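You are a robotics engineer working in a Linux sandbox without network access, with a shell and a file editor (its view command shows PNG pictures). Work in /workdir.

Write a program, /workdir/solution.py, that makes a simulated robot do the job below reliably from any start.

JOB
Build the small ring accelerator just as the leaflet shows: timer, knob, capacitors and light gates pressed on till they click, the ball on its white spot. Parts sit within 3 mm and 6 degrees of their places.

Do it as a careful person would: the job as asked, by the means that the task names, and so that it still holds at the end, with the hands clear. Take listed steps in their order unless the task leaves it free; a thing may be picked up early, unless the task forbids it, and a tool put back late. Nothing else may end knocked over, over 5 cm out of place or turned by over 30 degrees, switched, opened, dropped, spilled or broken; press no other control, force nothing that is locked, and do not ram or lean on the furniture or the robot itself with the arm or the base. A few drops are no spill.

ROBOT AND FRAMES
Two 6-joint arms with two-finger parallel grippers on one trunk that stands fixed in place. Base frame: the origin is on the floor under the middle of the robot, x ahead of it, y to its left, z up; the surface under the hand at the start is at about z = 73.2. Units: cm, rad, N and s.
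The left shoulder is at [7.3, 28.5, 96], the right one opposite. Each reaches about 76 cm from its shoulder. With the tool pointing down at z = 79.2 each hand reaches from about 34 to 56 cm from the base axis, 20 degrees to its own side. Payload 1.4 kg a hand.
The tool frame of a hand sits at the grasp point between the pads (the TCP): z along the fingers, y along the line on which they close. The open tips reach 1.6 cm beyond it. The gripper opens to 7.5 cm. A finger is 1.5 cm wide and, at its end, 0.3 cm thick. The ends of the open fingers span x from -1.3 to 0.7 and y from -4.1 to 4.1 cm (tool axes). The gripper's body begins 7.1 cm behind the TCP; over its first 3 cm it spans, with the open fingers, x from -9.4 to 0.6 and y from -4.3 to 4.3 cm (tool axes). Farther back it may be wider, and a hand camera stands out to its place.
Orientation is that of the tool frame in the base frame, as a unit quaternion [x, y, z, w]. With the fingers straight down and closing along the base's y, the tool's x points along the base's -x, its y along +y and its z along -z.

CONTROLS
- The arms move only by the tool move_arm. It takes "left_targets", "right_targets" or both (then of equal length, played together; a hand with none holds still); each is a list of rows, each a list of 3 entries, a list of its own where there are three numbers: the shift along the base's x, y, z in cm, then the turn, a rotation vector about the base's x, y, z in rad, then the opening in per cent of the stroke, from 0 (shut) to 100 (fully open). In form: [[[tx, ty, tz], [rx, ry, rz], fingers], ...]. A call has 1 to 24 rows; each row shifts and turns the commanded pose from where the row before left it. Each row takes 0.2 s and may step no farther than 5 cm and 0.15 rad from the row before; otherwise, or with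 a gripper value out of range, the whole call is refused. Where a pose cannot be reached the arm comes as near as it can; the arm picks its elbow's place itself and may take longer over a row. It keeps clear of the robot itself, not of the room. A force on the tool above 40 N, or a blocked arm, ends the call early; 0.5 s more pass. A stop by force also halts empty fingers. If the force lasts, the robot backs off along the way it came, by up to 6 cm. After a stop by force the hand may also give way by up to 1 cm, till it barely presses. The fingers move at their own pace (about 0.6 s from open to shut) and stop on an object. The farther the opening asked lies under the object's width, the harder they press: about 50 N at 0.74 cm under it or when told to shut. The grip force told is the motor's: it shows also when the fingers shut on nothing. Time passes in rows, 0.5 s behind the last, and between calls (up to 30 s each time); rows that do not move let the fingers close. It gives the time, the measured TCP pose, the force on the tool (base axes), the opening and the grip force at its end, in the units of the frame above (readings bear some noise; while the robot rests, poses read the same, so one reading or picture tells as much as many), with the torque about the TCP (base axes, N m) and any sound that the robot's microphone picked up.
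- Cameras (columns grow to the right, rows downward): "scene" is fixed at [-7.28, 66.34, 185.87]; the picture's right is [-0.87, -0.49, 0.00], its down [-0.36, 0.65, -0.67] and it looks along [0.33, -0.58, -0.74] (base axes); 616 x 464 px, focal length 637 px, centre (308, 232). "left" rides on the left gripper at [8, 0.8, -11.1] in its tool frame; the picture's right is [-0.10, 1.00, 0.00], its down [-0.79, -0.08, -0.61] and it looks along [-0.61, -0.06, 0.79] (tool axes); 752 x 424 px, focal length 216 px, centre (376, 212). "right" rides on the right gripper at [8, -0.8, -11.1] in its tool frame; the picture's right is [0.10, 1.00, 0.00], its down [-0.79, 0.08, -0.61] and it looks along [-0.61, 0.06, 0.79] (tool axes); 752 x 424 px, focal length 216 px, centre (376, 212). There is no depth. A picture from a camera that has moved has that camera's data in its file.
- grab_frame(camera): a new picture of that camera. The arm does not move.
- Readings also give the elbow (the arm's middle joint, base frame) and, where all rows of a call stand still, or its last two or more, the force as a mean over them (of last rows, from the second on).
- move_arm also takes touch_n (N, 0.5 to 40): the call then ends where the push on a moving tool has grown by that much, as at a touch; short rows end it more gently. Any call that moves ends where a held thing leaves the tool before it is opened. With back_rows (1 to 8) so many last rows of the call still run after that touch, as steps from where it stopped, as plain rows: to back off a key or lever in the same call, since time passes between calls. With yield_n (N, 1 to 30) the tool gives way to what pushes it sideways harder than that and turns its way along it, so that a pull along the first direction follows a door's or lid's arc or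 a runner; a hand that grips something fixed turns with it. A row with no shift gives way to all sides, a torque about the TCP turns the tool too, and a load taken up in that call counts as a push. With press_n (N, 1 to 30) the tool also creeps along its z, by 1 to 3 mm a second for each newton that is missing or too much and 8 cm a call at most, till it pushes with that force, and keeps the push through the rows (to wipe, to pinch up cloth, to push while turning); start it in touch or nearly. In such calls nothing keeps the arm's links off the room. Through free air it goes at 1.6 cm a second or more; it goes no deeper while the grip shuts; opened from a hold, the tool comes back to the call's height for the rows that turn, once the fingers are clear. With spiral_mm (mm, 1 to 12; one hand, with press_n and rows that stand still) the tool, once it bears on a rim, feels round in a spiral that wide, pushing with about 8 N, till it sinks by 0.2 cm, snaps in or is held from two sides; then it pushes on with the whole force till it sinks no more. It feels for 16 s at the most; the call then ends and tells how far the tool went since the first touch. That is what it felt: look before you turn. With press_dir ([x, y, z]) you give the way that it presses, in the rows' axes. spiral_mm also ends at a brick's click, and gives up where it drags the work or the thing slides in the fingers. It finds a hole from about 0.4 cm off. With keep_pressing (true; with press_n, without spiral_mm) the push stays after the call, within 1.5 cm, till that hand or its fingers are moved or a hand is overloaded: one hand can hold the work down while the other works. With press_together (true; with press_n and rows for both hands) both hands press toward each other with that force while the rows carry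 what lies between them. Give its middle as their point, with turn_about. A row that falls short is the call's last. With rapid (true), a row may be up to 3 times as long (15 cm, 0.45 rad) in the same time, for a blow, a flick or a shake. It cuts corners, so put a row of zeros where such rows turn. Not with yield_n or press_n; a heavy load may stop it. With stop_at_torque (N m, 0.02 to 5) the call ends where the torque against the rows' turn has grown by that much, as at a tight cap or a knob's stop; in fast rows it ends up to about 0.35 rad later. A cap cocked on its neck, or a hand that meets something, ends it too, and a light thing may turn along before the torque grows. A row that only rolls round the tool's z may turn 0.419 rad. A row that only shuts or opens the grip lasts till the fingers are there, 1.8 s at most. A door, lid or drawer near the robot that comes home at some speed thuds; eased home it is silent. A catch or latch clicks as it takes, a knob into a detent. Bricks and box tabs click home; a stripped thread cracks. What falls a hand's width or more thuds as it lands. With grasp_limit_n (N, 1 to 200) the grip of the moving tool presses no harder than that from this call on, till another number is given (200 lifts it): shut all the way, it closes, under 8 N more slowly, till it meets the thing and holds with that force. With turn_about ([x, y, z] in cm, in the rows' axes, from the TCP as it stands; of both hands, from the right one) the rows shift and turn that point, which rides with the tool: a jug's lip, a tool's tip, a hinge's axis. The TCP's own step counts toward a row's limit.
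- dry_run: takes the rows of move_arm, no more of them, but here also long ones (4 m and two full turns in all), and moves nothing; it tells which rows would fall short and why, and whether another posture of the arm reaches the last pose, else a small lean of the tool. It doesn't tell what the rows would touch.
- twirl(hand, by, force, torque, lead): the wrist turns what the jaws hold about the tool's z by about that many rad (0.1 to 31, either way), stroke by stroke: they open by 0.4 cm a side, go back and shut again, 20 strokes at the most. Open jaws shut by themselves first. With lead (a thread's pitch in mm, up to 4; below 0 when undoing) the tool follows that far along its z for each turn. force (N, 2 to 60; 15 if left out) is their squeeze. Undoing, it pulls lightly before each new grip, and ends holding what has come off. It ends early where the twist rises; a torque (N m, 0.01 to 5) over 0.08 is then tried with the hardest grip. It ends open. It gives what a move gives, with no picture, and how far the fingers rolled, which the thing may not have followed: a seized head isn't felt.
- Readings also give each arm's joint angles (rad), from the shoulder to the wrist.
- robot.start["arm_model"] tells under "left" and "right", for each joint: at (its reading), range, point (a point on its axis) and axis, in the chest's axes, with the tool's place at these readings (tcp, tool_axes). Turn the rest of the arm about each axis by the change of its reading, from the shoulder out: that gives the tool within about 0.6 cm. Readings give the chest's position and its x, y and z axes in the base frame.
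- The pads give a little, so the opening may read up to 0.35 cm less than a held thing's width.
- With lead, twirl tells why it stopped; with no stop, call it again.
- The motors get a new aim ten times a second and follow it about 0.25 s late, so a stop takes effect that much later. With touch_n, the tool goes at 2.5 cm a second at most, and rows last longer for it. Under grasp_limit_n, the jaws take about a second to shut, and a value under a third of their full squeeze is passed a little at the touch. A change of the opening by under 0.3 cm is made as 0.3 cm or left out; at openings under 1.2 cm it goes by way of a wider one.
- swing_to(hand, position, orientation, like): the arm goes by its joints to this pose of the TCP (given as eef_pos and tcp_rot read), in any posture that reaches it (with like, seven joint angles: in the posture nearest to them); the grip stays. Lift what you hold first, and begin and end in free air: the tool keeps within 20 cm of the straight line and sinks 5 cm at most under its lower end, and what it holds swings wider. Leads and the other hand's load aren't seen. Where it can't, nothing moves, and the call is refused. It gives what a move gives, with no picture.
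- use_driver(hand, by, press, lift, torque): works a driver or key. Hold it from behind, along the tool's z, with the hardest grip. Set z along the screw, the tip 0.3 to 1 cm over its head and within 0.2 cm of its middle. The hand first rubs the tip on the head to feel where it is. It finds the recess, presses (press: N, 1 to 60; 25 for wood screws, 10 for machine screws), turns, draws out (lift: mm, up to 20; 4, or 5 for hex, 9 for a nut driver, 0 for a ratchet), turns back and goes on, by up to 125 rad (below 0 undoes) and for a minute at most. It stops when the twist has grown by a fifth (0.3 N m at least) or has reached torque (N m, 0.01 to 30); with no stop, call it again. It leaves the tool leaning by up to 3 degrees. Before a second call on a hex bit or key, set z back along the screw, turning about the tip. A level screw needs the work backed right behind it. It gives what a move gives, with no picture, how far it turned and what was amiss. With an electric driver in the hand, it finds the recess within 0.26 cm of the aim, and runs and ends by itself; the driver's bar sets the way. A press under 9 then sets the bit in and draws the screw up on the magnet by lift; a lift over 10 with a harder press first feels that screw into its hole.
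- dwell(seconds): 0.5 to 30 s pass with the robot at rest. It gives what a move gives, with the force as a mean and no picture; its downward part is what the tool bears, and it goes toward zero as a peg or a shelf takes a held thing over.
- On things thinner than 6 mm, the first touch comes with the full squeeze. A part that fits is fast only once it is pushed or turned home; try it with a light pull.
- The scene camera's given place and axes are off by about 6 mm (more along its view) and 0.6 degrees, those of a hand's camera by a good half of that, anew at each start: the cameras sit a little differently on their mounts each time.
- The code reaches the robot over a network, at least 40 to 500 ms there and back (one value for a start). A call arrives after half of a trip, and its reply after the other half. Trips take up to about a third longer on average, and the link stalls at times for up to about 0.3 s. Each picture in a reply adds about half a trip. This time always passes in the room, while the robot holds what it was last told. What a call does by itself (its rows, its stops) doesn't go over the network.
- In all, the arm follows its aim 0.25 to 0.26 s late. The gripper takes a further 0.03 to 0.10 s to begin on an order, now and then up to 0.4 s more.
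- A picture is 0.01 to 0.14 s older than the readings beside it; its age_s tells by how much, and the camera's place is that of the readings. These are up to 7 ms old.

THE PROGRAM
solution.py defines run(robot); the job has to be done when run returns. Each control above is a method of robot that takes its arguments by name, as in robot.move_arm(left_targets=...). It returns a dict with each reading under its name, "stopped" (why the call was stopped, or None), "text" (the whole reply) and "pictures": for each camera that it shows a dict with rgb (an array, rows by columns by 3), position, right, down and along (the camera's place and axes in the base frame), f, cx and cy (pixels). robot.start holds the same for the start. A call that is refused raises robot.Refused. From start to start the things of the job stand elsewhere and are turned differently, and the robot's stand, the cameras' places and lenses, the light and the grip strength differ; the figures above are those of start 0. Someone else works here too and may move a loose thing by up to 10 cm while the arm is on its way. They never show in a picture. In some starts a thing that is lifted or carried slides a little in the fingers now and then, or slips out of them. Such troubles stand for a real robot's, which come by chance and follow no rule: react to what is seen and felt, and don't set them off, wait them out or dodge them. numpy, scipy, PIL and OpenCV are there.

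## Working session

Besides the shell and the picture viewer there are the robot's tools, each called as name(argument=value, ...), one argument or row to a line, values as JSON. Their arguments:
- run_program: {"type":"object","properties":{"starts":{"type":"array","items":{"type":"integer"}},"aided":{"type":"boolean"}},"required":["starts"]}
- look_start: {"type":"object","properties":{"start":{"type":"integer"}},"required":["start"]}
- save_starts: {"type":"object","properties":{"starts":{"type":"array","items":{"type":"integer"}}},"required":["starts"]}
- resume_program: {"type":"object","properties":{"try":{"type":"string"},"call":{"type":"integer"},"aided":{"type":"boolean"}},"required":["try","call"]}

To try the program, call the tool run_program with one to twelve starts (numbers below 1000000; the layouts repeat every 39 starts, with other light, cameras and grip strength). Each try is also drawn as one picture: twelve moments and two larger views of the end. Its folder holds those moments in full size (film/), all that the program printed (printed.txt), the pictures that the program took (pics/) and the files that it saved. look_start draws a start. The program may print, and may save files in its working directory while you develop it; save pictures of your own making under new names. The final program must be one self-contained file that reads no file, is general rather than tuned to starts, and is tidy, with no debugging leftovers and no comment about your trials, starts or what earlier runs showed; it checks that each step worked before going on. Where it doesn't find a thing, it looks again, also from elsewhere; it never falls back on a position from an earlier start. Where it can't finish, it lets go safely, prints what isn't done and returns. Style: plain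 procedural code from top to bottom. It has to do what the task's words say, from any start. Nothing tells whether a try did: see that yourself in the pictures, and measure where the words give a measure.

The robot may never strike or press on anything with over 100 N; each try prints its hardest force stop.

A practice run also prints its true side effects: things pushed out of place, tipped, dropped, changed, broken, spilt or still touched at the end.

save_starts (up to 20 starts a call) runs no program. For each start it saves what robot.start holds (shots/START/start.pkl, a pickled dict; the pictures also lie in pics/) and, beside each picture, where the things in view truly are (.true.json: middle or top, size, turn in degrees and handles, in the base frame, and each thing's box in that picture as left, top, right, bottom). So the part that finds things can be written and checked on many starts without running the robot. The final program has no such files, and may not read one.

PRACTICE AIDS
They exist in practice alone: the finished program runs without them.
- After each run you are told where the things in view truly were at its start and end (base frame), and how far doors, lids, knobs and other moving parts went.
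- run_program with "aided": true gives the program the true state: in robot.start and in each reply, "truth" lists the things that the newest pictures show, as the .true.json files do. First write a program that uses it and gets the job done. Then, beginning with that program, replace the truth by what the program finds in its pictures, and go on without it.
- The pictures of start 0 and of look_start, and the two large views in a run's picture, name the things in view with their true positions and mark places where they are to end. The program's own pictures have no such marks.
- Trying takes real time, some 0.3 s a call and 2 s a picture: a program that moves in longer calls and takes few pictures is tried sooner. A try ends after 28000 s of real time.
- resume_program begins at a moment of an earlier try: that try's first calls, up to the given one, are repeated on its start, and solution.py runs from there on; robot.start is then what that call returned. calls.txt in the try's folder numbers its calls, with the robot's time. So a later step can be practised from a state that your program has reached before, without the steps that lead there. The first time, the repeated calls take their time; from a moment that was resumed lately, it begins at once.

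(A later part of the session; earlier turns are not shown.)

View /workdir/v/a.png

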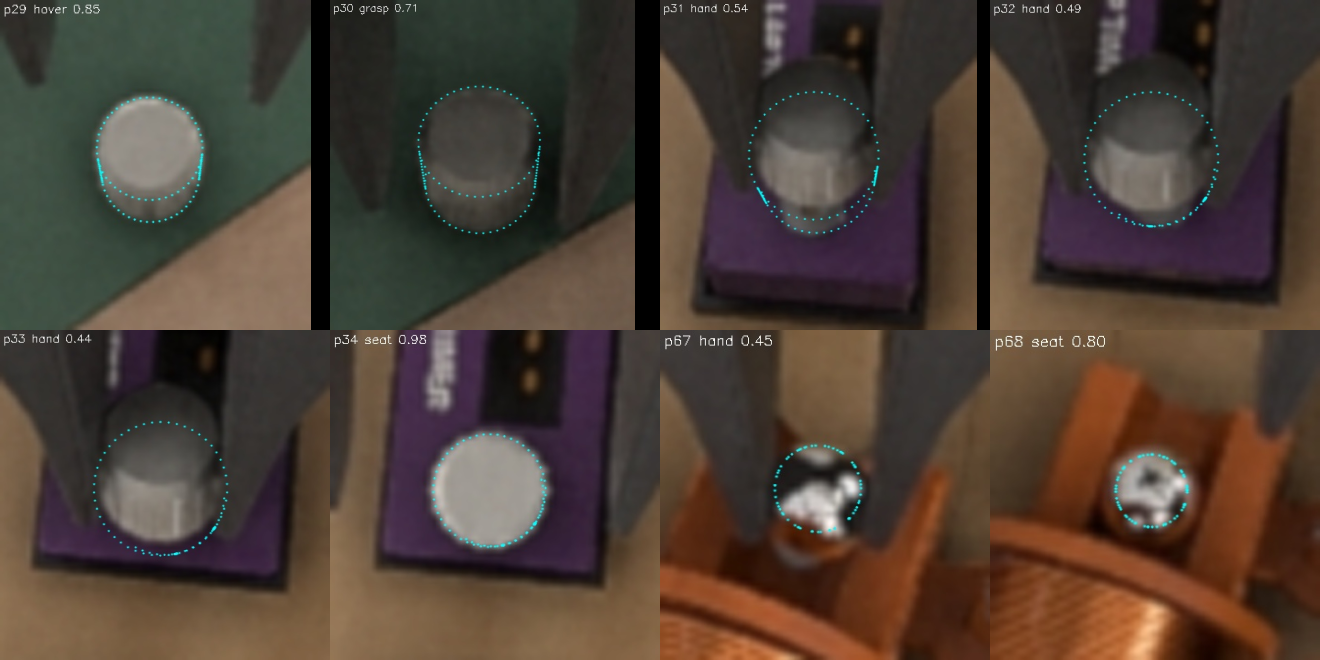

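```bash
cd /workdir; ls; ls dev src; wc -l src/*; cat mk.sh; cat src/1_core.py
```

```text
__pycache__
dev
mk.sh
pics
runs
shots
solution.py
src
start0
v
dev:
ba.py
base.py
cal4.py
crops.py
e1.py
ed.py
fake.py
fing.py
geo.py
hooks.py
kin.py
m.sh
mat.py
matba.py
mont.py
n.sh
off.py
reach.py
s.py
shapes.py
t.py
t2.py
t3.py
t_a.py
t_none.py
t_survey.py
t_x.py
tp.py
u.py

src:
1_core.py
2_shapes.py
3_fit.py
4_find.py
5_move.py
6_plan.py
7_act.py
  208 src/1_core.py
  345 src/2_shapes.py
  331 src/3_fit.py
  343 src/4_find.py
  372 src/5_move.py
  156 src/6_plan.py
  392 src/7_act.py
 2147 total
#!/bin/bash
# mk.sh [extra files]: development build
cd /workdir; cat src/*.py "$@" dev/hooks.py > solution.py; python -m py_compile solution.py && wc -l solution.py
"""Builds the small ring accelerator from its kit.

The hand cameras find the board and the parts by their colours and edges. Pictures of the
board also calibrate each arm. A planner picks grasps, with stops on the mat where a part
has to be turned over or handed to the other arm. Lengths are in cm, angles in rad.
"""
import itertools
from functools import partial
from types import SimpleNamespace as Record

import cv2
import numpy as np
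from scipy.spatial import ConvexHull
from scipy.spatial.transform import Rotation

PI = np.pi
DEG = PI / 180
MAT_TOP = 73.2
MAT_THICKNESS = 0.2
BOARD_TOP = MAT_TOP + 1.0
STROKE = 7.5

world = Record()


class Trouble(Exception):
    """A step has not worked and has to be taken up afresh."""


# ---------------------------------------------------------------- poses (4 x 4 matrices)

def shift(x=0.0, y=0.0, z=0.0):
    x, y, z = np.broadcast_arrays(x, y, z)
    T = np.tile(np.eye(4), x.shape + (1, 1))
    T[..., 0, 3], T[..., 1, 3], T[..., 2, 3] = x, y, z
    return T


def turn(axis, angle):
    i, j = {"x": (1, 2), "y": (2, 0), "z": (0, 1)}[axis]
    T = np.tile(np.eye(4), np.shape(angle) + (1, 1))
    T[..., i, i] = T[..., j, j] = np.cos(angle)
    T[..., j, i] = np.sin(angle)
    T[..., i, j] = -np.sin(angle)
    return T


def pose(position, axes):
    T = np.eye(4)
    u, _, v = np.linalg.svd(np.asarray(axes, float))
    T[:3, :3], T[:3, 3] = u @ v, position
    return T


def inverse(T):
    return np.linalg.inv(T)


def carry(T, points):
    """The points, moved by one pose or by each of several."""
    return np.asarray(points, float) @ np.swapaxes(T[..., :3, :3], -1, -2) + T[..., None, :3, 3]


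def nudge(step):
    """The pose of a shift and a rotation vector."""
    T = shift(*step[:3])
    T[:3, :3] = cv2.Rodrigues(np.array(step[3:], float))[0]
    return T


def gap(A, B):
    """The shift and rotation vector that lead from A to B, in the axes of A."""
    T = inverse(A) @ B
    return np.r_[T[:3, 3], Rotation.from_matrix(T[:3, :3]).as_rotvec()]


def stride(A, B):
    """The shift and rotation vector that lead from A to B, in the outer axes."""
    return (gap(A, B).reshape(2, 3) @ A[:3, :3].T).ravel()


def moved(T, step):
    """The pose after a shift and a turn about its own origin, in the outer axes."""
    return shift(*(T[:3, 3] + step[:3])) @ nudge(np.r_[0, 0, 0, step[3:]]) @ shift(*-T[:3, 3]) @ T


def adjoint(T):
    """Takes a small step from the inner axes of T to the outer ones."""
    R = T[:3, :3]
    return np.block([[R, np.cross(T[:3, 3], R.T).T], [np.zeros((3, 3)), R]])


def spread(length, angle):
    """The covariance of a small step; each argument is one deviation or three."""
    return np.diag(np.r_[np.broadcast_to(length, 3), np.broadcast_to(angle, 3)] ** 2)


def restated(covariance, T):
    return adjoint(T) @ covariance @ adjoint(T).T


def norm(v):
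    return np.linalg.norm(v, axis=-1)


def unit(v):
    return v / np.maximum(norm(v), 1e-9)[..., None]


# ---------------------------------------------------------------- the arms' kinematics

JOINT_RANGE = np.array([[-2.57, 3.0], [-1.52, 2.04], [0.05, 3.04], [-1.525, 1.525], [0.045, 3.09], [-2.05, 2.05]])
# With its elbow any straighter than this, the arm shakes.
LEAST_ELBOW = 0.5
UPPER_ARM, FOREARM, WRIST_LINK, WRIST_TO_TCP = 26.4, (-6.0, 0, 24.5), 7.4, (4.4, 0, 16.63)
# An arm's errors: six joint offsets, its base's pose, its camera's pose, and the sag of three joints.
ERROR_SPREAD = np.r_[np.array([0.8, 0.8, 0.8, 2.8, 2, 2.5]) * DEG, 1.1, 0.5, 0.6, np.array([0.25, 0.7, 0.05]) * DEG,
                     [0.4] * 3, [0.4 * DEG] * 3, np.array([0.3, 0.8, 1.5]) * DEG]
USUAL_SAG = np.array([0.45, 0.6, 2.0]) * DEG


def link_frames(arm, q):
    """The frames of elbow, wrist pitch, wrist yaw and tool on the arm's own base."""
    q = np.moveaxis(q, -1, 0)
    elbow = turn("z", arm.side * q[0]) @ shift(x=2) @ turn("y", q[1]) @ shift(z=UPPER_ARM)
    pitch = elbow @ turn("y", q[2]) @ shift(*FOREARM)
    yaw = pitch @ turn("y", q[3]) @ shift(z=WRIST_LINK)
    tool = yaw @ turn("x", arm.side * (q[4] - PI / 2)) @ turn("z", arm.side * q[5]) @ shift(*WRIST_TO_TCP)
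    return elbow, pitch, yaw, tool


def solve_joints(arm, T, least_bend=0.0):
    """The joint angles for tool poses on the arm's own base; beyond its reach, the arm points toward them."""
    R = T[..., :3, :3]
    x, y, z = np.moveaxis(T[..., :3, 3] - R @ WRIST_TO_TCP, -1, 0)
    heading = np.arctan2(y, x)
    c, s = np.cos(heading), np.sin(heading)
    pitch = np.arctan2(c * R[..., 0, 2] + s * R[..., 1, 2], R[..., 2, 2]) % (2 * PI)
    across = [c * R[..., 1, k] - s * R[..., 0, k] for k in range(3)]
    out = np.hypot(x, y) - 2 - WRIST_LINK * np.sin(pitch)
    up = z - WRIST_LINK * np.cos(pitch)
    fore = norm(FOREARM)
    cosine = (out ** 2 + up ** 2 - UPPER_ARM ** 2 - fore ** 2) / (2 * UPPER_ARM * fore)
    bend = np.arccos(np.clip(cosine, -1, np.cos(least_bend)))
    shoulder = np.arctan2(out, up) - np.arctan2(fore * np.sin(bend), UPPER_ARM + fore * np.cos(bend))
    elbow = bend - np.arctan2(FOREARM[0], FOREARM[2])
    return np.stack([arm.side * heading, shoulder, elbow, pitch - shoulder - elbow,
                     PI / 2 - arm.side * np.arcsin(np.clip(across[2], -1, 1)),
                     arm.side * np.arctan2(across[0], across[1])], -1)


def calibration(arm, state=None):
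    """The arm's true base, its true camera mount and all its errors."""
    errors = (world.state if state is None else state)[arm.slot]
    return arm.base @ nudge(errors[6:12]), arm.mount @ nudge(errors[12:18]), errors


def joint_errors(errors, q):
    """How far the joints truly stand from their readings: offsets, and sag under the arm's weight."""
    leans = np.sin(np.cumsum(q[..., 1:4], -1) - [0, 0.24, 0]) * [0.87, 0.55, 0.19]
    result = np.zeros(np.shape(q)) + errors[:6]
    result[..., 1:4] += np.cumsum(leans[..., ::-1], -1)[..., ::-1] * (USUAL_SAG + errors[18:])
    return result


def true_frames(arm, q, state=None):
    base, _, errors = calibration(arm, state)
    return [base @ frame for frame in link_frames(arm, q + joint_errors(errors, q))]


def tool_at(arm, q, state=None):
    """Where the tool truly is at these joint readings."""
    return true_frames(arm, q, state)[3]


def camera_at(arm, q, state=None):
    return tool_at(arm, q, state) @ calibration(arm, state)[1]


def joints_for(arm, T, least_bend=0.0):
    """The joint readings at which the tool truly has these poses."""
    base, _, errors = calibration(arm)
    q = solve_joints(arm, inverse(base) @ T, least_bend)
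    return q - joint_errors(errors, q - joint_errors(errors, q))


def nearest_joints(arm, T):
    """The joint readings for these poses, or for the nearest ones that the arm can take."""
    return joints_for(arm, T, 0.24).clip(*JOINT_RANGE.T)


def slack(q):
    """How far the joints stay from their limits; below zero where they cannot be had."""
    return np.minimum(np.minimum(q - JOINT_RANGE[:, 0], JOINT_RANGE[:, 1] - q).min(-1), q[..., 2] - LEAST_ELBOW)


# The landmarks lie level; the filter's state holds their x, y and yaw behind the errors of both arms.
BOARD = Record(slot=np.arange(42, 45), top=BOARD_TOP)
MAT = Record(slot=np.arange(45, 48), top=MAT_TOP)


def landmark_pose(landmark, state=None):
    x, y, yaw = (world.state if state is None else state)[landmark.slot]
    return shift(x, y, landmark.top) @ turn("z", yaw)


def board_pose():
    return landmark_pose(BOARD)
```

```bash
cd /workdir; cat src/5_move.py
```

```text
# ---------------------------------------------------------------- clearance
# A relief is a height map of all that the arms must keep above.

GRAIN = 0.2
RELIEF_CORNER, RELIEF_SIZE = np.array([-10.0, -115.0]), (550, 1050)
RELIEF_X, RELIEF_Y = np.meshgrid(*[c + GRAIN * (np.arange(n) + 0.5) for c, n in zip(RELIEF_CORNER, RELIEF_SIZE)], indexing="ij")
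DOWN = turn("y", PI)


def fixed_relief():
    """The table, the robot's own shelf, and the leaflet and spools or, till they are found, the room where they may be."""
    x, y = RELIEF_X, RELIEF_Y
    if world.mat is None:
        heights = np.where(x > 52, np.minimum(80 + 2.1 * (x - 52), 103), 80)
    else:
        heights = np.where(on_mat(x, y), MAT_TOP, MAT_TOP - MAT_THICKNESS)
        for spool in world.spools:
            heights = np.where(np.hypot(x - spool[0, 3], y - spool[1, 3]) < 10.3, MAT_TOP + 8, heights)
        back, along, _ = np.moveaxis(carry(inverse(world.leaflet), np.dstack([x, y, 0 * x])), -1, 0)
        heights = np.where((back > -0.2) & (abs(along) < 21.8), np.minimum(MAT_TOP + 1.5 + 2.3 * back, 103), heights)
    return np.where((x < 16.3) & (abs(y) < 52), 91, heights).astype(np.float32)


def raise_relief(heights, shape, T):
    back = inverse(T)
    for solid, planes in zip(shape.solids, shape.planes):
        cells = (carry(T, solid)[:, :2] - RELIEF_CORNER) / GRAIN
        area = tuple(slice(max(int(a), 0), max(int(b) + 1, 0)) for a, b in zip(cells.min(0), cells.max(0)))
        a, b, c, d = (planes @ back).T
        level = (0.03 - d - RELIEF_X[area][..., None] * a - RELIEF_Y[area][..., None] * b) / np.where(abs(c) < 1e-6, 1e-6, c)
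        top, bottom = np.where(c > -1e-6, level, 1e9).min(-1), np.where(c > -1e-6, -1e9, level).max(-1)
        heights[area] = np.where(top >= bottom, np.maximum(heights[area], top - 0.03), heights[area])


def relief(without=None):
    """The relief with the board and all parts that lie about, but for one."""
    heights = world.fixed.copy()
    if world.board_known:
        raise_relief(heights, world.built, board_pose())
    for part in world.parts:
        if part is not without and part.pose is not None:
            raise_relief(heights, part.kind.shape, part.pose)
    return heights


def widened(heights, margin):
    cells = round(margin / GRAIN)
    return grown(heights, cells) if cells < 5 else cv2.dilate(heights, np.ones((2 * cells - 1,) * 2))


def headroom(heights, points):
    """How far the lowest of each set of points stays above the relief."""
    i, j = (((points[..., k] - RELIEF_CORNER[k]) / GRAIN).clip(0, RELIEF_SIZE[k] - 1).astype(np.int32) for k in (0, 1))
    ground = np.take(heights.reshape(*heights.shape[:-2], -1), i * RELIEF_SIZE[1] + j, -1, mode="clip")
    return (points[..., 2] - ground).min(-1)


def ring_of(corners, spacing):
    """Points along a closed polygon."""
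    corners = np.array(corners, float)
    return np.concatenate([np.linspace(a, b, int(norm(b - a) / spacing) + 1, endpoint=False)
                           for a, b in zip(corners, np.roll(corners, -1, 0))])


def finger_cloud():
    rings = []
    for z in (FINGER_TIP, 1.2, 0.8, 0.3, -0.3, -1.1, -2, -3, -4, -4.9, -6.2):
        far, thickness = (np.interp(-z, -FINGER_SECTIONS[:, 0], FINGER_SECTIONS[:, k]) for k in (1, 2))
        rings.append(ring_of([(0.6, 0, z), (0.6, thickness, z), (far, min(thickness, 0.3 + thickness / 2), z), (far, 0, z)],
                             0.45 + 0.2 * (FINGER_TIP - z)))
    return np.concatenate(rings)


FINGER_CLOUD = finger_cloud()
CUBE = np.array([v for v in itertools.product((-1, 0, 1), repeat=3) if any(v)], float)
PALM_CLOUD = np.concatenate([ring_of(rectangle(-9.8, 1, -5, 5, z), 2) for z in (-6, -10.4)] + [cylinder(shift(-4.4, 0, -16), 3.8, 3)])


def hand_cloud(arm, opening):
    """Points on the fingers, the palm, the camera and its stalk, in the tool's frame."""
    finger = FINGER_CLOUD + [0, opening / 2, 0]
    camera = carry(arm.mount, 1.3 * CUBE - [0, 0, 0.5])
    return np.concatenate([finger, finger * [1, -1, 1], PALM_CLOUD, camera, np.linspace(camera.mean(0), (0, 0, -13), 5)])


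def arm_cloud(arm, q):
    """Points round the wrist and the forearm."""
    elbow, pitch, yaw, _ = (frame[..., :3, 3] for frame in true_frames(arm, q))
    middles = np.stack([yaw, pitch, 0.6 * pitch + 0.4 * elbow], -2)
    return (middles[..., None, :] + 5 * unit(CUBE[CUBE[:, 2] <= 0])).reshape(*q.shape[:-1], -1, 3)


def travel_room(arm, q, heights):
    """The headroom of the hand, its load and the wrist at these joint readings."""
    cloud = hand_cloud(arm, arm.opening)[::2]
    if arm.load is not None:
        cloud = np.r_[cloud, carry(arm.in_hand, arm.load.kind.shape.points[::4])]
    return np.minimum(headroom(heights, carry(tool_at(arm, q), cloud)), headroom(heights, arm_cloud(arm, q)))


# ---------------------------------------------------------------- moving

def read_arms(reply):
    world.reply = reply
    world.clicked |= any(line.startswith("heard") and ("snap" in line or "click" in line) for line in reply["text"].splitlines())
    for arm in world.arms:
        arm.q = np.delete(reply[arm.name + "_joint angles"], 2)
        arm.opening = max(reply[arm.name + "_opening"], 0.0)
        arm.force = np.array(reply[arm.name + "_ft_force"])


def tool_now(arm):
    return tool_at(arm, arm.q)


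def stated_tool(arm, q):
    return arm.base @ link_frames(arm, q)[3]


def send(arm, steps, **options):
    """Plays steps of shift and turn; tells whether something stopped them."""
    for first in range(0, len(steps), 24):
        rows = [[step[:3].tolist(), step[3:].tolist(), 100 * arm.grip / STROKE] for step in steps[first:first + 24]]
        read_arms(world.robot.move_arm(**{arm.name + "_targets": rows}, **options))
        for step in steps[first:first + 24]:
            arm.aim = moved(arm.aim, step)
        if world.reply["stopped"] or "out of reach" in world.reply["text"]:
            arm.aim = stated_tool(arm, arm.q)
            return True
    return False


def lag(arm):
    """How far the command lies ahead of the tool. The joints are soft, so this grows with any push."""
    return stride(stated_tool(arm, arm.q), arm.aim)


def ease(arm, free_lag):
    """Takes back what the command has gained since the tool last moved freely."""
    back = free_lag - lag(arm)
    n = int(max(norm(back[:3]) / 0.8, norm(back[3:]) / 0.05)) + 1
    send(arm, [back / n] * n)


def steps_through(arm, path, length=4.5):
    """The steps along a path of joint readings, each short enough for one row."""
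    steps = []
    for a, b in zip(path, path[1:]):
        for n in itertools.count(1):
            poses = stated_tool(arm, np.linspace(a, b, n + 1))
            leg = np.array([stride(A, B) for A, B in zip(poses, poses[1:])])
            if norm(leg[:, :3]).max() < length and norm(leg[:, 3:]).max() < 0.145:
                break
        steps += list(leg)
    return steps


def line_to(arm, q, T):
    """The joint readings along the straight line from q to a pose."""
    start = tool_at(arm, q)
    way = stride(start, T)
    n = int(norm(way[:3]) / 4.2) + 1
    return [q, *nearest_joints(arm, np.array([moved(start, way * k / n) for k in range(1, n + 1)]))]


def glide(arm, T, **options):
    """A straight move; tells whether something stopped it."""
    return send(arm, steps_through(arm, line_to(arm, arm.q, T)), **options)


def miss(arm, T, size):
    """How far a thing of this size at the tool is from where it would be with the tool at T."""
    way = stride(tool_now(arm), T)
    return np.hypot(norm(way[:3] * [1, 1, 0.3]), size * norm(way[3:]))


def settle(arm, T, size, tolerance, tries):
    """Corrects the command till friction no longer keeps the tool from a pose."""
    for _ in range(tries):
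        if miss(arm, T, size) < tolerance:
            break
        note("   settle", stride(tool_now(arm), T) * [10, 10, 10, 57, 57, 57])
        glide(arm, T)


def lower(arm, T, floor, step, steer_above=-9.0):
    """Lowers the tool along the vertical through T to a height above it; tells whether something held it first."""
    first = arm.free_lag = lag(arm)
    for _ in range(30):
        now = tool_now(arm)
        height = now[2, 3] - T[2, 3]
        if height < floor + 0.15:
            return False
        note("   lower", stride(now, T) * [10, 10, 10, 57, 57, 57], "lag", (lag(arm) - first)[:3] * 10, arm.force)
        if height > steer_above:
            drop = min(max(step, 0.6 * (height - floor) * (floor >= 0)), height - floor)
            stopped = glide(arm, shift(z=height - drop) @ T, **({"touch_n": 10} if drop > 1.5 else {}))
        else:
            drop = 2 * step
            stopped = glide(arm, shift(z=-drop) @ now)
        if stopped:
            raise Trouble("the way down is stopped: " + str(world.reply["stopped"]))
        if now[2, 3] - tool_now(arm)[2, 3] > 0.8 * drop:
            arm.free_lag = lag(arm)
        if arm.free_lag[2] - lag(arm)[2] > 0.85 or first[2] - lag(arm)[2] > 2:
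            break
    return True


def rise(arm, height):
    """Goes straight up, in short steps at first; tells whether something held the tool back."""
    T, first = tool_now(arm), lag(arm)
    for z in [z for z in (0.5, 1.2) if z < height - 0.3] + [height]:
        glide(arm, shift(z=z) @ T)
        note("   rise", stride(tool_now(arm), T) * [10, 10, 10, 57, 57, 57], "lag", (lag(arm) - first)[:3] * 10, arm.force)
        if lag(arm)[2] - first[2] > 1.1:
            ease(arm, first)
            return True
    return False


def set_grip(arm, opening, **options):
    arm.grip = float(np.clip(opening, 0, STROKE))
    send(arm, [np.zeros(6)], **options)


TUCKED = np.array([0.0, 1.55, 1.25, PI / 2, 0.0])
RISES = (0, 1.5, 3, 4.5, 6, 8, 12, 18, 25)


def ways_up(arm, T, heights):
    """The heights above a pose at which the arm is in free air, with its joint readings there."""
    q = nearest_joints(arm, shift(z=RISES) @ T)
    free = (travel_room(arm, q, heights) > 0.9) & (slack(q) > min(slack(q[0]), 0) - 0.1)
    return [(rise, joints) for rise, joints, usable in zip(RISES, q, free) if usable] or [(0, q[0])]


def route(arm, goal):
    """The lowest free way to a pose: straight up, over by the joints, and straight down."""
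    start, bare = tool_now(arm), relief()
    for heights in (np.maximum(widened(bare, 1.4), MAT_TOP + 4), widened(bare, 0.4)):
        pairs = sorted(itertools.product(ways_up(arm, start, heights), ways_up(arm, goal, heights)), key=lambda p: p[0][0] + p[1][0])
        for tucked, ((first, a), (last, b)) in itertools.product((False, True), pairs):
            over = [a, np.r_[a[0], TUCKED], np.r_[b[0], TUCKED], b] if tucked else [a, b]
            samples = np.concatenate([np.linspace(p, r, 3 + int(25 * abs(r - p).max()))[1:-1] for p, r in zip(over, over[1:])])
            high_ends = [q for q in (a, b) if tool_at(arm, q)[2, 3] > MAT_TOP + 9]
            if travel_room(arm, samples, heights).min() > min([0.8] + [travel_room(arm, q, heights) - 0.2 for q in high_ends]):
                up = line_to(arm, arm.q, shift(z=first) @ start) if first else []
                return [leg for leg in (up, over, line_to(arm, b, goal) if last else []) if leg]
    raise Trouble("no free way leads there")


def travel(arm, goal):
    """Takes the tool to a pose through free air, after parking the other arm."""
    if slack(joints_for(arm, goal)) < 0:
        raise Trouble("a pose lies out of reach")
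    for other in world.arms:
        if other is not arm and not other.parked:
            park(other)
    drive(arm, goal)


def drive(arm, goal):
    arm.parked = False
    steps = []
    for leg in route(arm, goal):
        steps += steps_through(arm, leg) + [np.zeros(6)]
    if send(arm, steps) or norm(stride(tool_now(arm), goal)[:3]) > 2.5:
        raise Trouble("the arm has not arrived: " + str(world.reply["stopped"]))


def park(arm):
    drive(arm, tool_at(arm, np.r_[-0.9, TUCKED]))
    arm.parked = True


# ---------------------------------------------------------------- looking

def wait(seconds):
    read_arms(world.robot.dwell(seconds=seconds))


def snap(arm):
    """A view from the hand's camera, taken when the arm has come to rest."""
    if arm.q[2] < LEAST_ELBOW + 0.08:
        wait(1)
    for _ in range(3):
        picture = world.robot.grab_frame(camera=arm.name)["pictures"][arm.name]
        view = make_view(arm, picture)
        if norm(stride(stated_tool(arm, arm.q) @ arm.stated_mount, camera_of(picture)) * [1, 1, 1, 20, 20, 20]) < 0.5:
            break
        note("  still moving")
        wait(1)
    return view


def viewpoints(arm, target, distance, direction=(0, 0, -1)):
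    """Free tool poses that show the target beside the gripper, each with how poorly it does so."""
    yaw, pitch, aside, away = (grid.ravel() for grid in np.meshgrid(
        np.arange(-180, 180, 15) * DEG, np.arange(10, 125, 12) * DEG, (-0.45, 0, 0.45), distance * np.array([1, 1.25, 1.6, 2])))
    mount = calibration(arm)[1]
    tools = turn("z", yaw) @ turn("y", -pitch) @ DOWN
    rays = unit(np.einsum("nij,nj->ni", (tools @ mount)[:, :3, :3], np.c_[aside, np.full(len(yaw), -0.35), np.ones(len(yaw))]))
    tools[:, :3, 3] = target - away[:, None] * rays - (tools @ mount)[:, :3, 3]
    q = joints_for(arm, tools)
    k = np.flatnonzero((slack(q) > 0.12) & (rays[:, 2] < -0.35))
    if len(k):
        clear = in_sight(target - away[k, None] * rays[k], target) | (world.mat is None)
        k = k[clear & (travel_room(arm, q[k], widened(relief(), 1.4)) > 2)]
    costs = away[k] / distance + 2.5 * (1 - rays[k] @ unit(np.array(direction, float))) + 0.3 * abs(aside[k])
    return tools[k], q[k], costs


def look_at(target, distance, direction=(0, 0, -1), arms=None):
    """A view of the target by whichever hand gives the best one."""
    choices = []
    for arm in arms or world.arms:
        tools, q, costs = viewpoints(arm, target, distance, direction)
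        costs = costs + 0.04 * norm(q - arm.q) + 0.25 * abs(q[:, 5])
        choices += [(costs[k], arm, tools[k]) for k in np.argsort(costs)[:1]]
    if not choices:
        raise Trouble("no camera can be brought there")
    _, arm, T = min(choices, key=lambda choice: choice[0])
    travel(arm, T)
    return snap(arm)


def find_board(arms):
    """Looks over the table from above till the board is found."""
    for x, y in itertools.product((36, 42, 30), (-18, -34, -2, 14)):
        view = look_at(np.array([x, y, BOARD_TOP]), 34, (0.2, 0, -1), [min(arms, key=lambda arm: abs(arm.base[1, 3] - y))])
        if search_board(view):
            world.board_known, world.board_lost = True, False
            return view
    raise Trouble("the board is not to be found")


def calibrate(arm, count):
    """Shows the board to one hand camera in postures that differ as much as they can."""
    tools, q, costs = viewpoints(arm, board_pose()[:3, 3], 24)
    good = costs < costs.min() + 0.75
    tools, q, views = tools[good], q[good], []
    used = [q[costs[good].argmin()]]
    for _ in range(count - 1):
        used.append(q[norm((q[:, None] - np.array(used)) * [2, 2, 2, 1, 1, 0.7]).min(1).argmax()])
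    for goal in [tool_at(arm, joints) for joints in used[:1] + sorted(used[1:], key=lambda joints: joints[5])]:
        travel(arm, goal)
        view = snap(arm)
        if (views and track_board(view)) or search_board(view):
            views.append(view)
    return views


def set_up(robot):
    world.__dict__.clear()
    world.robot, world.parts, world.built, world.arms = robot, [], BARE_BOARD, []
    world.mat, world.upset = None, set()
    world.board_known = world.board_lost = world.clicked = False
    world.fixed = fixed_relief()
    world.state = np.zeros(48)
    world.doubt = np.diag(np.r_[ERROR_SPREAD, ERROR_SPREAD, 1, 1, 1, 1, 1, DEG] ** 2)
    for k, (name, side) in enumerate((("left", -1), ("right", 1))):
        world.arms.append(Record(name=name, side=side, slot=np.arange(21) + 21 * k, base=shift(6, -30 * side, 96),
                                 grip=STROKE, load=None, balance=np.zeros(3, np.float32), parked=False))
    read_arms(robot.start)
    for arm in world.arms:
        picture = robot.start["pictures"][arm.name]
        arm.aim = stated_tool(arm, arm.q)
        arm.mount = arm.stated_mount = inverse(stated_tool(arm, arm.q)) @ camera_of(picture)
        find_camera_mount(arm, make_view(arm, picture))
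```

```bash
cd /workdir; cat src/7_act.py
```

```text
# ---------------------------------------------------------------- keeping track of the parts

BY_SIZE = [BLUE_COIL, ORANGE_COIL, TIMER, CAPACITOR, CURVE, CLIP, DISC, GATE, KNOB, BALL]


def gather(views):
    for kind in BY_SIZE:
        collect(views, kind)
    for part, view in itertools.product(world.parts, views):
        if part.kind is CAPACITOR and part.pose is not None and part.top_known < 1:
            note_print(view, part)


def seek(kinds):
    """Looks for lost parts of these kinds: first where they were last, then all over the table."""
    front, back, right, left = world.mat
    spots = [(*part.last[:2], direction) for direction in ((0, 0, -1), (0, 0.6, -1), (0, -0.6, -1))
             for part in lost_parts() if part.kind in kinds and part.last is not None]
    ys = sorted(np.linspace(right + 10, left - 6, 6), key=lambda y: -y if kinds[0] in (CURVE, CLIP) else y)
    spots += [(x, y, direction) for direction in ((0.2, 0, -1), (0.3, 0.6, -1), (0.3, -0.6, -1))
              for side in (ys[:3], ys[3:]) for x in (back + 3, front + 7, (front + back) / 2) for y in side]
    for x, y, direction in spots:
        if not any(part.kind in kinds for part in lost_parts()):
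            return
        try:
            gather([look_at(np.array([x, y, MAT_TOP + 1]), 22, direction)])
        except Trouble:
            continue


def survey():
    """Finds the board, calibrates both arms on it, and finds the mat, the fixtures and the parts."""
    find_board(world.arms)
    views = []
    for arm in world.arms[::-1]:
        views += calibrate(arm, 7)
    x, y, _ = world.state[BOARD.slot]
    for arm in world.arms:
        for ahead, aside in ((-7, 26), (13, 26), (13, 44), (-7, 44)):
            views.insert(0, look_at(np.array([x + ahead, y - arm.side * aside, MAT_TOP]), 26, arms=[arm]))
            track_board(views[0])
    for view in views:
        view.pose = camera_at(view.arm, view.q)
    world.mat = find_mat(views)
    world.leaflet, world.spools = find_fixtures(views)
    world.fixed = fixed_relief()
    world.parts = [Record(kind=kind, pose=None, last=None, place=None, blame=0, stops=0, failures=0)
                   for kind in BY_SIZE for _ in kind.places or [None]]
    gather(views)
    for kinds in ([CURVE, CLIP], [kind for kind in STEPS if kind not in (CURVE, CLIP)]):
        seek(kinds)


def laid_down(kind, T):
    """The resting pose nearest to T."""
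    rest = max(kind.rests, key=lambda rest: rest[2, :3] @ T[2, :3])
    R, (x, y, _) = T @ inverse(rest), middle_of(kind, T)
    return shift(x, y, ground_height(x, y)) @ turn("z", np.arctan2(R[1, 0] - R[0, 1], R[0, 0] + R[1, 1])) @ rest


def lose(part, T):
    part.last, part.pose = middle_of(part.kind, T), None


def recheck(view, part, thorough):
    """Fits a loose part afresh near where it was; if thorough, in whichever way it may lie there."""
    kind, back = part.kind, inverse(view.pose)
    middle = middle_of(kind, back @ part.pose)
    evidence, screens = setting(view, part, back @ part.pose)
    T, reach = laid_down(kind, part.pose), int(view.focal / middle[2]) + 1
    starts = [slid(view, kind, T, likeness(view, kind, back @ T, evidence, reach)[1]), part.pose]
    fit = max((fit_resting(view, kind, start, evidence, screens) for start in starts[:1 + thorough]), key=lambda f: f.merit)
    if thorough:
        other = search_part(view, kind, evidence, project(view, middle), reach, screens, fit.match < 0.62 or kind.name in world.upset)
        if other and other.merit > fit.merit + 0.02:
            return other
    return fit


def update(part, fit):
    """Takes over a new fit, keeping what is known of a capacitor's top."""
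    along = part.pose[:3, 2] @ fit.pose[:3, 2]
    part.pose, part.doubt = fit.pose, fit.doubt
    if part.kind is CAPACITOR and along < -0.8:
        swap_ends(part)
    elif along < 0.8:
        part.top_known = 0.0
    if max(rest[2, :3] @ fit.pose[2, :3] for rest in (part.kind.rests[:part.kind.usual_rests] @ part.kind.twins[:, None]).reshape(-1, 4, 4)) < 0.8:
        world.upset.add(part.kind.name)


def review(view, target):
    """Brings the target and its neighbours up to date; those that are not there count as lost."""
    track_mat(view, screens_of(view, surroundings(view)))
    centre = middle_of(target.kind, target.pose)
    near = [part for part in world.parts if part.pose is not None and norm(middle_of(part.kind, part.pose) - centre) < 16]
    for part in sorted(near, key=lambda part: part is target):
        if part is target or shows(view, middle_of(part.kind, part.pose)):
            fit = recheck(view, part, part is target)
            note("  recheck", part.kind.name, part is target, fit.match, fit.score, stride(part.pose, fit.pose) * [10, 10, 10, 57, 57, 57])
            if part is target: show("hover", view, part.kind.shape, Record(pose=inverse(view.pose) @ fit.pose, score=fit.match))
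            if fit.match > (0.55 if part is target else 0.72):
                update(part, fit)
            elif part is target or fit.match < 0.2:
                lose(part, part.pose)
    gather([view])


def find_top(part):
    """Looks at the ends of a capacitor till it is clear which one bears the print."""
    for side in (1, -1, 1, -1):
        if part.pose is not None and part.top_known < 0.3:
            review(look_at(middle_of(part.kind, part.pose), 17, side * part.pose[:3, 2] + [0, 0, -0.9]), part)


# ---------------------------------------------------------------- taking and setting down

def holds(arm, width):
    return abs(arm.opening - width + 0.1) < 0.55


def above(arm, T, height):
    """The pose so far above T, or as far as the arm can go."""
    poses = shift(z=height * np.array([1, 0.75, 0.5, 0.35])) @ T
    return poses[(slack(joints_for(arm, poses)) > 0.02).argmax()]


def approach(move):
    """Looks at the part from above its grasp; tells whether the planned move still suits."""
    arm, part, before = move.arm, move.part, move.part.pose
    arm.grip = min(move.width + move.play, STROKE)
    travel(arm, above(arm, part.pose @ move.grasp @ move.skew, 5))
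    review(snap(arm), part)
    if part.pose is None:
        return False
    twin = min(part.kind.twins, key=lambda twin: norm(gap(before, part.pose @ twin)[3:]))
    part.pose, part.doubt = part.pose @ twin, restated(part.doubt, inverse(twin))
    T = part.pose @ move.grasp @ move.skew
    room = headroom(widened(relief(part), 0.2), carry(T, hand_cloud(arm, arm.grip)))
    return norm(gap(before, part.pose) * [1, 1, 1, 6, 6, 6]) < 2 and room > 0.02 and slack(joints_for(arm, T)) > -0.05


def take(move):
    """Grips the part and notes how it sits in the hand."""
    arm, part, grasp = move.arm, move.part, move.grasp @ move.skew
    T = part.pose @ grasp
    settle(arm, shift(z=tool_now(arm)[2, 3] - T[2, 3]) @ T, 2, 0.4, 2)
    if lower(arm, T, 0, 0.8):
        ease(arm, arm.free_lag)
        if tool_now(arm)[2, 3] > T[2, 3] + 0.35:
            raise Trouble("the fingers have met something")
    settle(arm, T, 2, 0.2, 2)
    view = snap(arm)
    seen = inverse(view.pose) @ part.pose
    fit = refit(view, part, seen, part.doubt + spread(0.05, 0.3 * DEG), resting_doubt(part.kind, part.pose, 0.4), [seen])
    show("grasp", view, part.kind.shape, fit)
    if fit.match < 0.35 and fit.score < 0.4:
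        raise Trouble("the part is not between the fingers")
    part.pose = view.pose @ fit.pose
    settle(arm, part.pose @ grasp, 2, 0.22, 3)
    set_grip(arm, 0)
    note("  shut", arm.opening, world.reply[arm.name + "_finger_force"], gap(grasp, inverse(part.pose) @ tool_now(arm)) * [10, 10, 10, 57, 57, 57])
    if not holds(arm, move.width):
        set_grip(arm, move.width + move.play)
        raise Trouble("the fingers have not shut on the part")
    # The pads centre the part between them and turn it to lie flat on them.
    offset = gap(move.grasp, inverse(part.pose) @ tool_now(arm)) * [1, 0, 1, 0, 1, 0]
    arm.in_hand = arm.usual_hold = inverse(move.grasp @ nudge(offset))
    loose = spread((0.04, 0.06, 0.04), 2 * DEG) * (1 + 30 * (move.play > PLAY["take"]))
    arm.hold_doubt = fit.doubt + restated(loose, move.grasp @ shift(z=1))
    arm.load, arm.width, arm.origin, part.pose = part, move.width, part.pose, None


def study_load(view):
    """Fits the part in the hand, allowing for it having slid."""
    arm = view.arm
    if not holds(arm, arm.width):
        raise Trouble("the part has left the fingers")
    mount, pads = calibration(arm)[1], shift(z=1)
    wide = restated(spread((0.4, 0.08, 0.5), np.array([4, 12, 4]) * DEG), inverse(arm.in_hand) @ pads)
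    starts = inverse(mount) @ pads @ turn("y", np.array([0, -15, 15]) * DEG) @ inverse(pads) @ arm.in_hand
    fit = refit(view, arm.load, inverse(mount) @ arm.usual_hold, arm.hold_doubt, wide, starts)
    show("hand", view, arm.load.kind.shape, fit)
    arm.in_hand = mount @ fit.pose
    if fit.shifted:
        note("  SLID")
        arm.usual_hold, arm.hold_doubt = arm.in_hand, 2 * fit.doubt


def let_go(arm):
    """Opens the fingers as wide as there is room for, and draws them up."""
    part, T, heights = arm.load, tool_now(arm), widened(relief(), 0.2)
    plays = [play for play in (1.8, 1.3, 0.9) if headroom(heights, carry(T, hand_cloud(arm, arm.width + play))) > 0]
    set_grip(arm, arm.width + max(plays, default=PLAY["place"]))
    part.pose, arm.load = T @ arm.in_hand, None
    rise(arm, 4)


def set_down(arm, end):
    """Sets the part in the hand down on the table."""
    part = arm.load
    travel(arm, above(arm, end @ inverse(arm.in_hand), 2.5))
    view = snap(arm)
    track_mat(view, screens_of(view, surroundings(view)))
    study_load(view)
    T = end @ inverse(arm.in_hand)
    if not lower(arm, T, 0.6, 0.8):
        settle(arm, shift(z=0.6) @ T, 5, 0.25, 3)
        lower(arm, T, -0.8, 0.3, 0.15)
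    ease(arm, arm.free_lag)
    note("  set down", stride(tool_now(arm), T) * [10, 10, 10, 57, 57, 57])
    if tool_now(arm)[2, 3] > T[2, 3] + 0.7:
        raise Trouble("something lies under the part")
    let_go(arm)
    part.pose = laid_down(part.kind, part.pose)
    part.stops += 1


def recover(arm):
    """After trouble, leaves the hand empty and clear of the work."""
    wait(0.5)
    part = arm.load
    for choose in (stop_for_load, lambda arm: arm.origin):
        try:
            if arm.load is not None and holds(arm, arm.width):
                set_down(arm, choose(arm))
        except Trouble as trouble:
            note("TROUBLE in recovery", trouble)
    if arm.load is not None:
        T = tool_now(arm)
        if holds(arm, arm.width):
            glide(arm, shift(z=MAT_TOP - T[2, 3]) @ T, touch_n=8)
            set_grip(arm, arm.width + PLAY["take"])
        world.upset.add(part.kind.name)
        lose(part, T @ arm.in_hand)
        arm.load = None
    if not arm.parked and tool_now(arm)[2, 3] < MAT_TOP + 9:
        rise(arm, 4)


# ---------------------------------------------------------------- building

def board_in(view):
    """The board's pose as this view shows it."""
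    screens = screens_of(view, surroundings(view, built=False))[2:]
    fit = track_board(view, screens)
    if fit is None:
        unsettle(BOARD, 0.4, 1.5 * DEG)
        fit = track_board(view, screens) or search_board(view)
    if fit is None:
        world.board_lost = True
        raise Trouble("the board is not where it was")
    return view.pose @ fit.pose


def sight(move):
    """The tool pose that puts the part in the hand on its place, by a picture of both."""
    view = snap(move.arm)
    study_load(view)
    return board_in(view) @ move.place @ move.twin @ inverse(move.arm.in_hand)


def height_over(arm, T):
    return tool_now(arm)[2, 3] - T[2, 3]


def feel_in(arm, force):
    """Lets the arm feel for the way in with a spiral, and push on when it has found it."""
    ease(arm, arm.free_lag)
    send(arm, [np.zeros(6)] * 2, press_n=force, spiral_mm=4, press_dir=[0, 0, -1])
    arm.aim = moved(stated_tool(arm, arm.q), arm.free_lag)


def press_home(arm, T):
    """Pushes ever harder, keeping the tool upright, till the part clicks."""
    while not world.clicked and arm.free_lag[2] - lag(arm)[2] < 4.6:
        note("   press", stride(tool_now(arm), T) * [10, 10, 10, 57, 57, 57], "lag", (lag(arm) - arm.free_lag)[:3] * 10, arm.force)
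        if height_over(arm, T) < -0.7 or glide(arm, pose(tool_now(arm)[:3, 3] - [0, 0, 0.7], T[:3, :3])):
            break
    note("   pressed", world.clicked, stride(tool_now(arm), T) * [10, 10, 10, 57, 57, 57], arm.force)


def insert(move):
    """Brings the part in the hand onto its place; it is still held afterwards."""
    arm, kind = move.arm, move.part.kind
    size, hover = 0.8 * kind.radius, kind.engage + kind.drop + 0.35
    aside = shift(*move.end[:3, 0] * kind.berth)
    travel(arm, above(arm, move.end @ move.twin @ inverse(arm.in_hand), hover + 1.2))
    T = sight(move)
    settle(arm, aside @ shift(z=hover + 0.9) @ T, size, 0.25, 3)
    world.clicked = False
    for _ in range(4):
        if not lower(arm, aside @ T, hover + 0.2, 0.5):
            T = sight(move)
            settle(arm, aside @ shift(z=hover) @ T, size, 0.07, 6)
            if MODE == 1 and kind.clicks: feel_in(arm, 20); note("  felt", stride(tool_now(arm), T) * [10, 10, 10, 57, 57, 57], world.clicked, arm.force)
            elif not (kind.berth and lower(arm, aside @ T, kind.engage - 0.5, 0.3)):
                lower(arm, T, -0.6, 0.3, min(kind.engage, PIN_HEIGHT) - 0.4)
        note("  held at", stride(tool_now(arm), T) * [10, 10, 10, 57, 57, 57], world.clicked)
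        seated = 0.3 + kind.drop
        if not world.clicked and (max(kind.engage - 0.25, seated) if kind.clicks else seated) < height_over(arm, T) < hover:
            feel_in(arm, 20 if kind.clicks else 9)
            note("  felt", stride(tool_now(arm), T) * [10, 10, 10, 57, 57, 57], world.clicked, arm.force)
        if kind.clicks and height_over(arm, T) < kind.engage - 0.15:
            press_home(arm, T)
        ease(arm, arm.free_lag)
        if world.clicked if kind.clicks else height_over(arm, T) < seated:
            return
        T = sight(move)
        note("  stuck", stride(tool_now(arm), T) * [10, 10, 10, 57, 57, 57])
        if rise(arm, hover + 0.7 - height_over(arm, T)):
            return
    raise Trouble("the part does not go onto its place")


def count_as_built(part, place):
    part.pose, part.place = None, place
    world.built = joined([(BARE_BOARD, shift())] + [(other.kind.shape, other.place) for other in world.parts if other.place is not None])


def check_seat(view, part, place):
    """Counts the part as built if the view shows it on its place; otherwise it is loose where it lies."""
    T = inverse(view.pose) @ board_in(view) @ place
    fit = refit(view, part, T, spread(0.05, 0.7 * DEG), spread(0.5, 8 * DEG), [T, T @ shift(z=0.6)])
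    show("seat", view, part.kind.shape, fit)
    if part.kind.clicks and world.clicked or fit.match > 0.4 and norm(gap(T, fit.pose) * [1, 1, 1, 3, 3, 1]) < 0.35:
        count_as_built(part, place)
        return
    part.pose, part.doubt = view.pose @ fit.pose, fit.doubt
    raise Trouble("the part does not sit on its place")


def perform(move):
    part = move.part
    note("MOVE", part.kind.name, move.arm.name, middle_of(part.kind, part.pose), move.width, move.play, "to", move.end[:3, 3], move.place is not None, move.cost, (part.pose @ move.grasp)[:3, 2])
    part.blame = part.blame + blame_for(move)
    if not approach(move):
        return
    take(move)
    if move.place is None:
        set_down(move.arm, move.end @ move.twin)
    else:
        insert(move)
        let_go(move.arm)
        check_seat(snap(move.arm), part, move.place)
    part.blame = 0


def advance(part):
    """One move toward building a part in."""
    if part.kind is CAPACITOR:
        find_top(part)
    if part.pose is None:
        return
    move = plan_move(part, free_places(part.kind))
    if move is None:
        other = in_the_way(part)
        move = other and plan_move(other, [])
    if move is None:
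        review(look_at(middle_of(part.kind, part.pose), 17), part)
        raise Trouble("no grasp suits the part")
    perform(move)


def loose(kind):
    return [part for part in world.parts if part.kind is kind and part.place is None]


def build(kind):
    """Builds in all parts of a kind, taking each up afresh after trouble."""
    for _ in range(4 + 6 * len(kind.places)):
        if not loose(kind):
            return
        found = [part for part in loose(kind) if part.pose is not None]
        part = min(found, key=lambda part: (part.failures, -part.stops, norm(part.pose[:2, 3] - board_pose()[:2, 3])), default=None)
        try:
            if world.board_lost:
                find_board(world.arms)
            if part is None:
                seek([kind])
                world.upset.update(other.kind.name for other in lost_parts() if other.kind is kind)
            else:
                advance(part)
        except Trouble as trouble:
            note("TROUBLE", trouble)
            if part is not None:
                part.failures += 1
            for arm in world.arms:
                recover(arm)
        if checkpoint(kind): return
```

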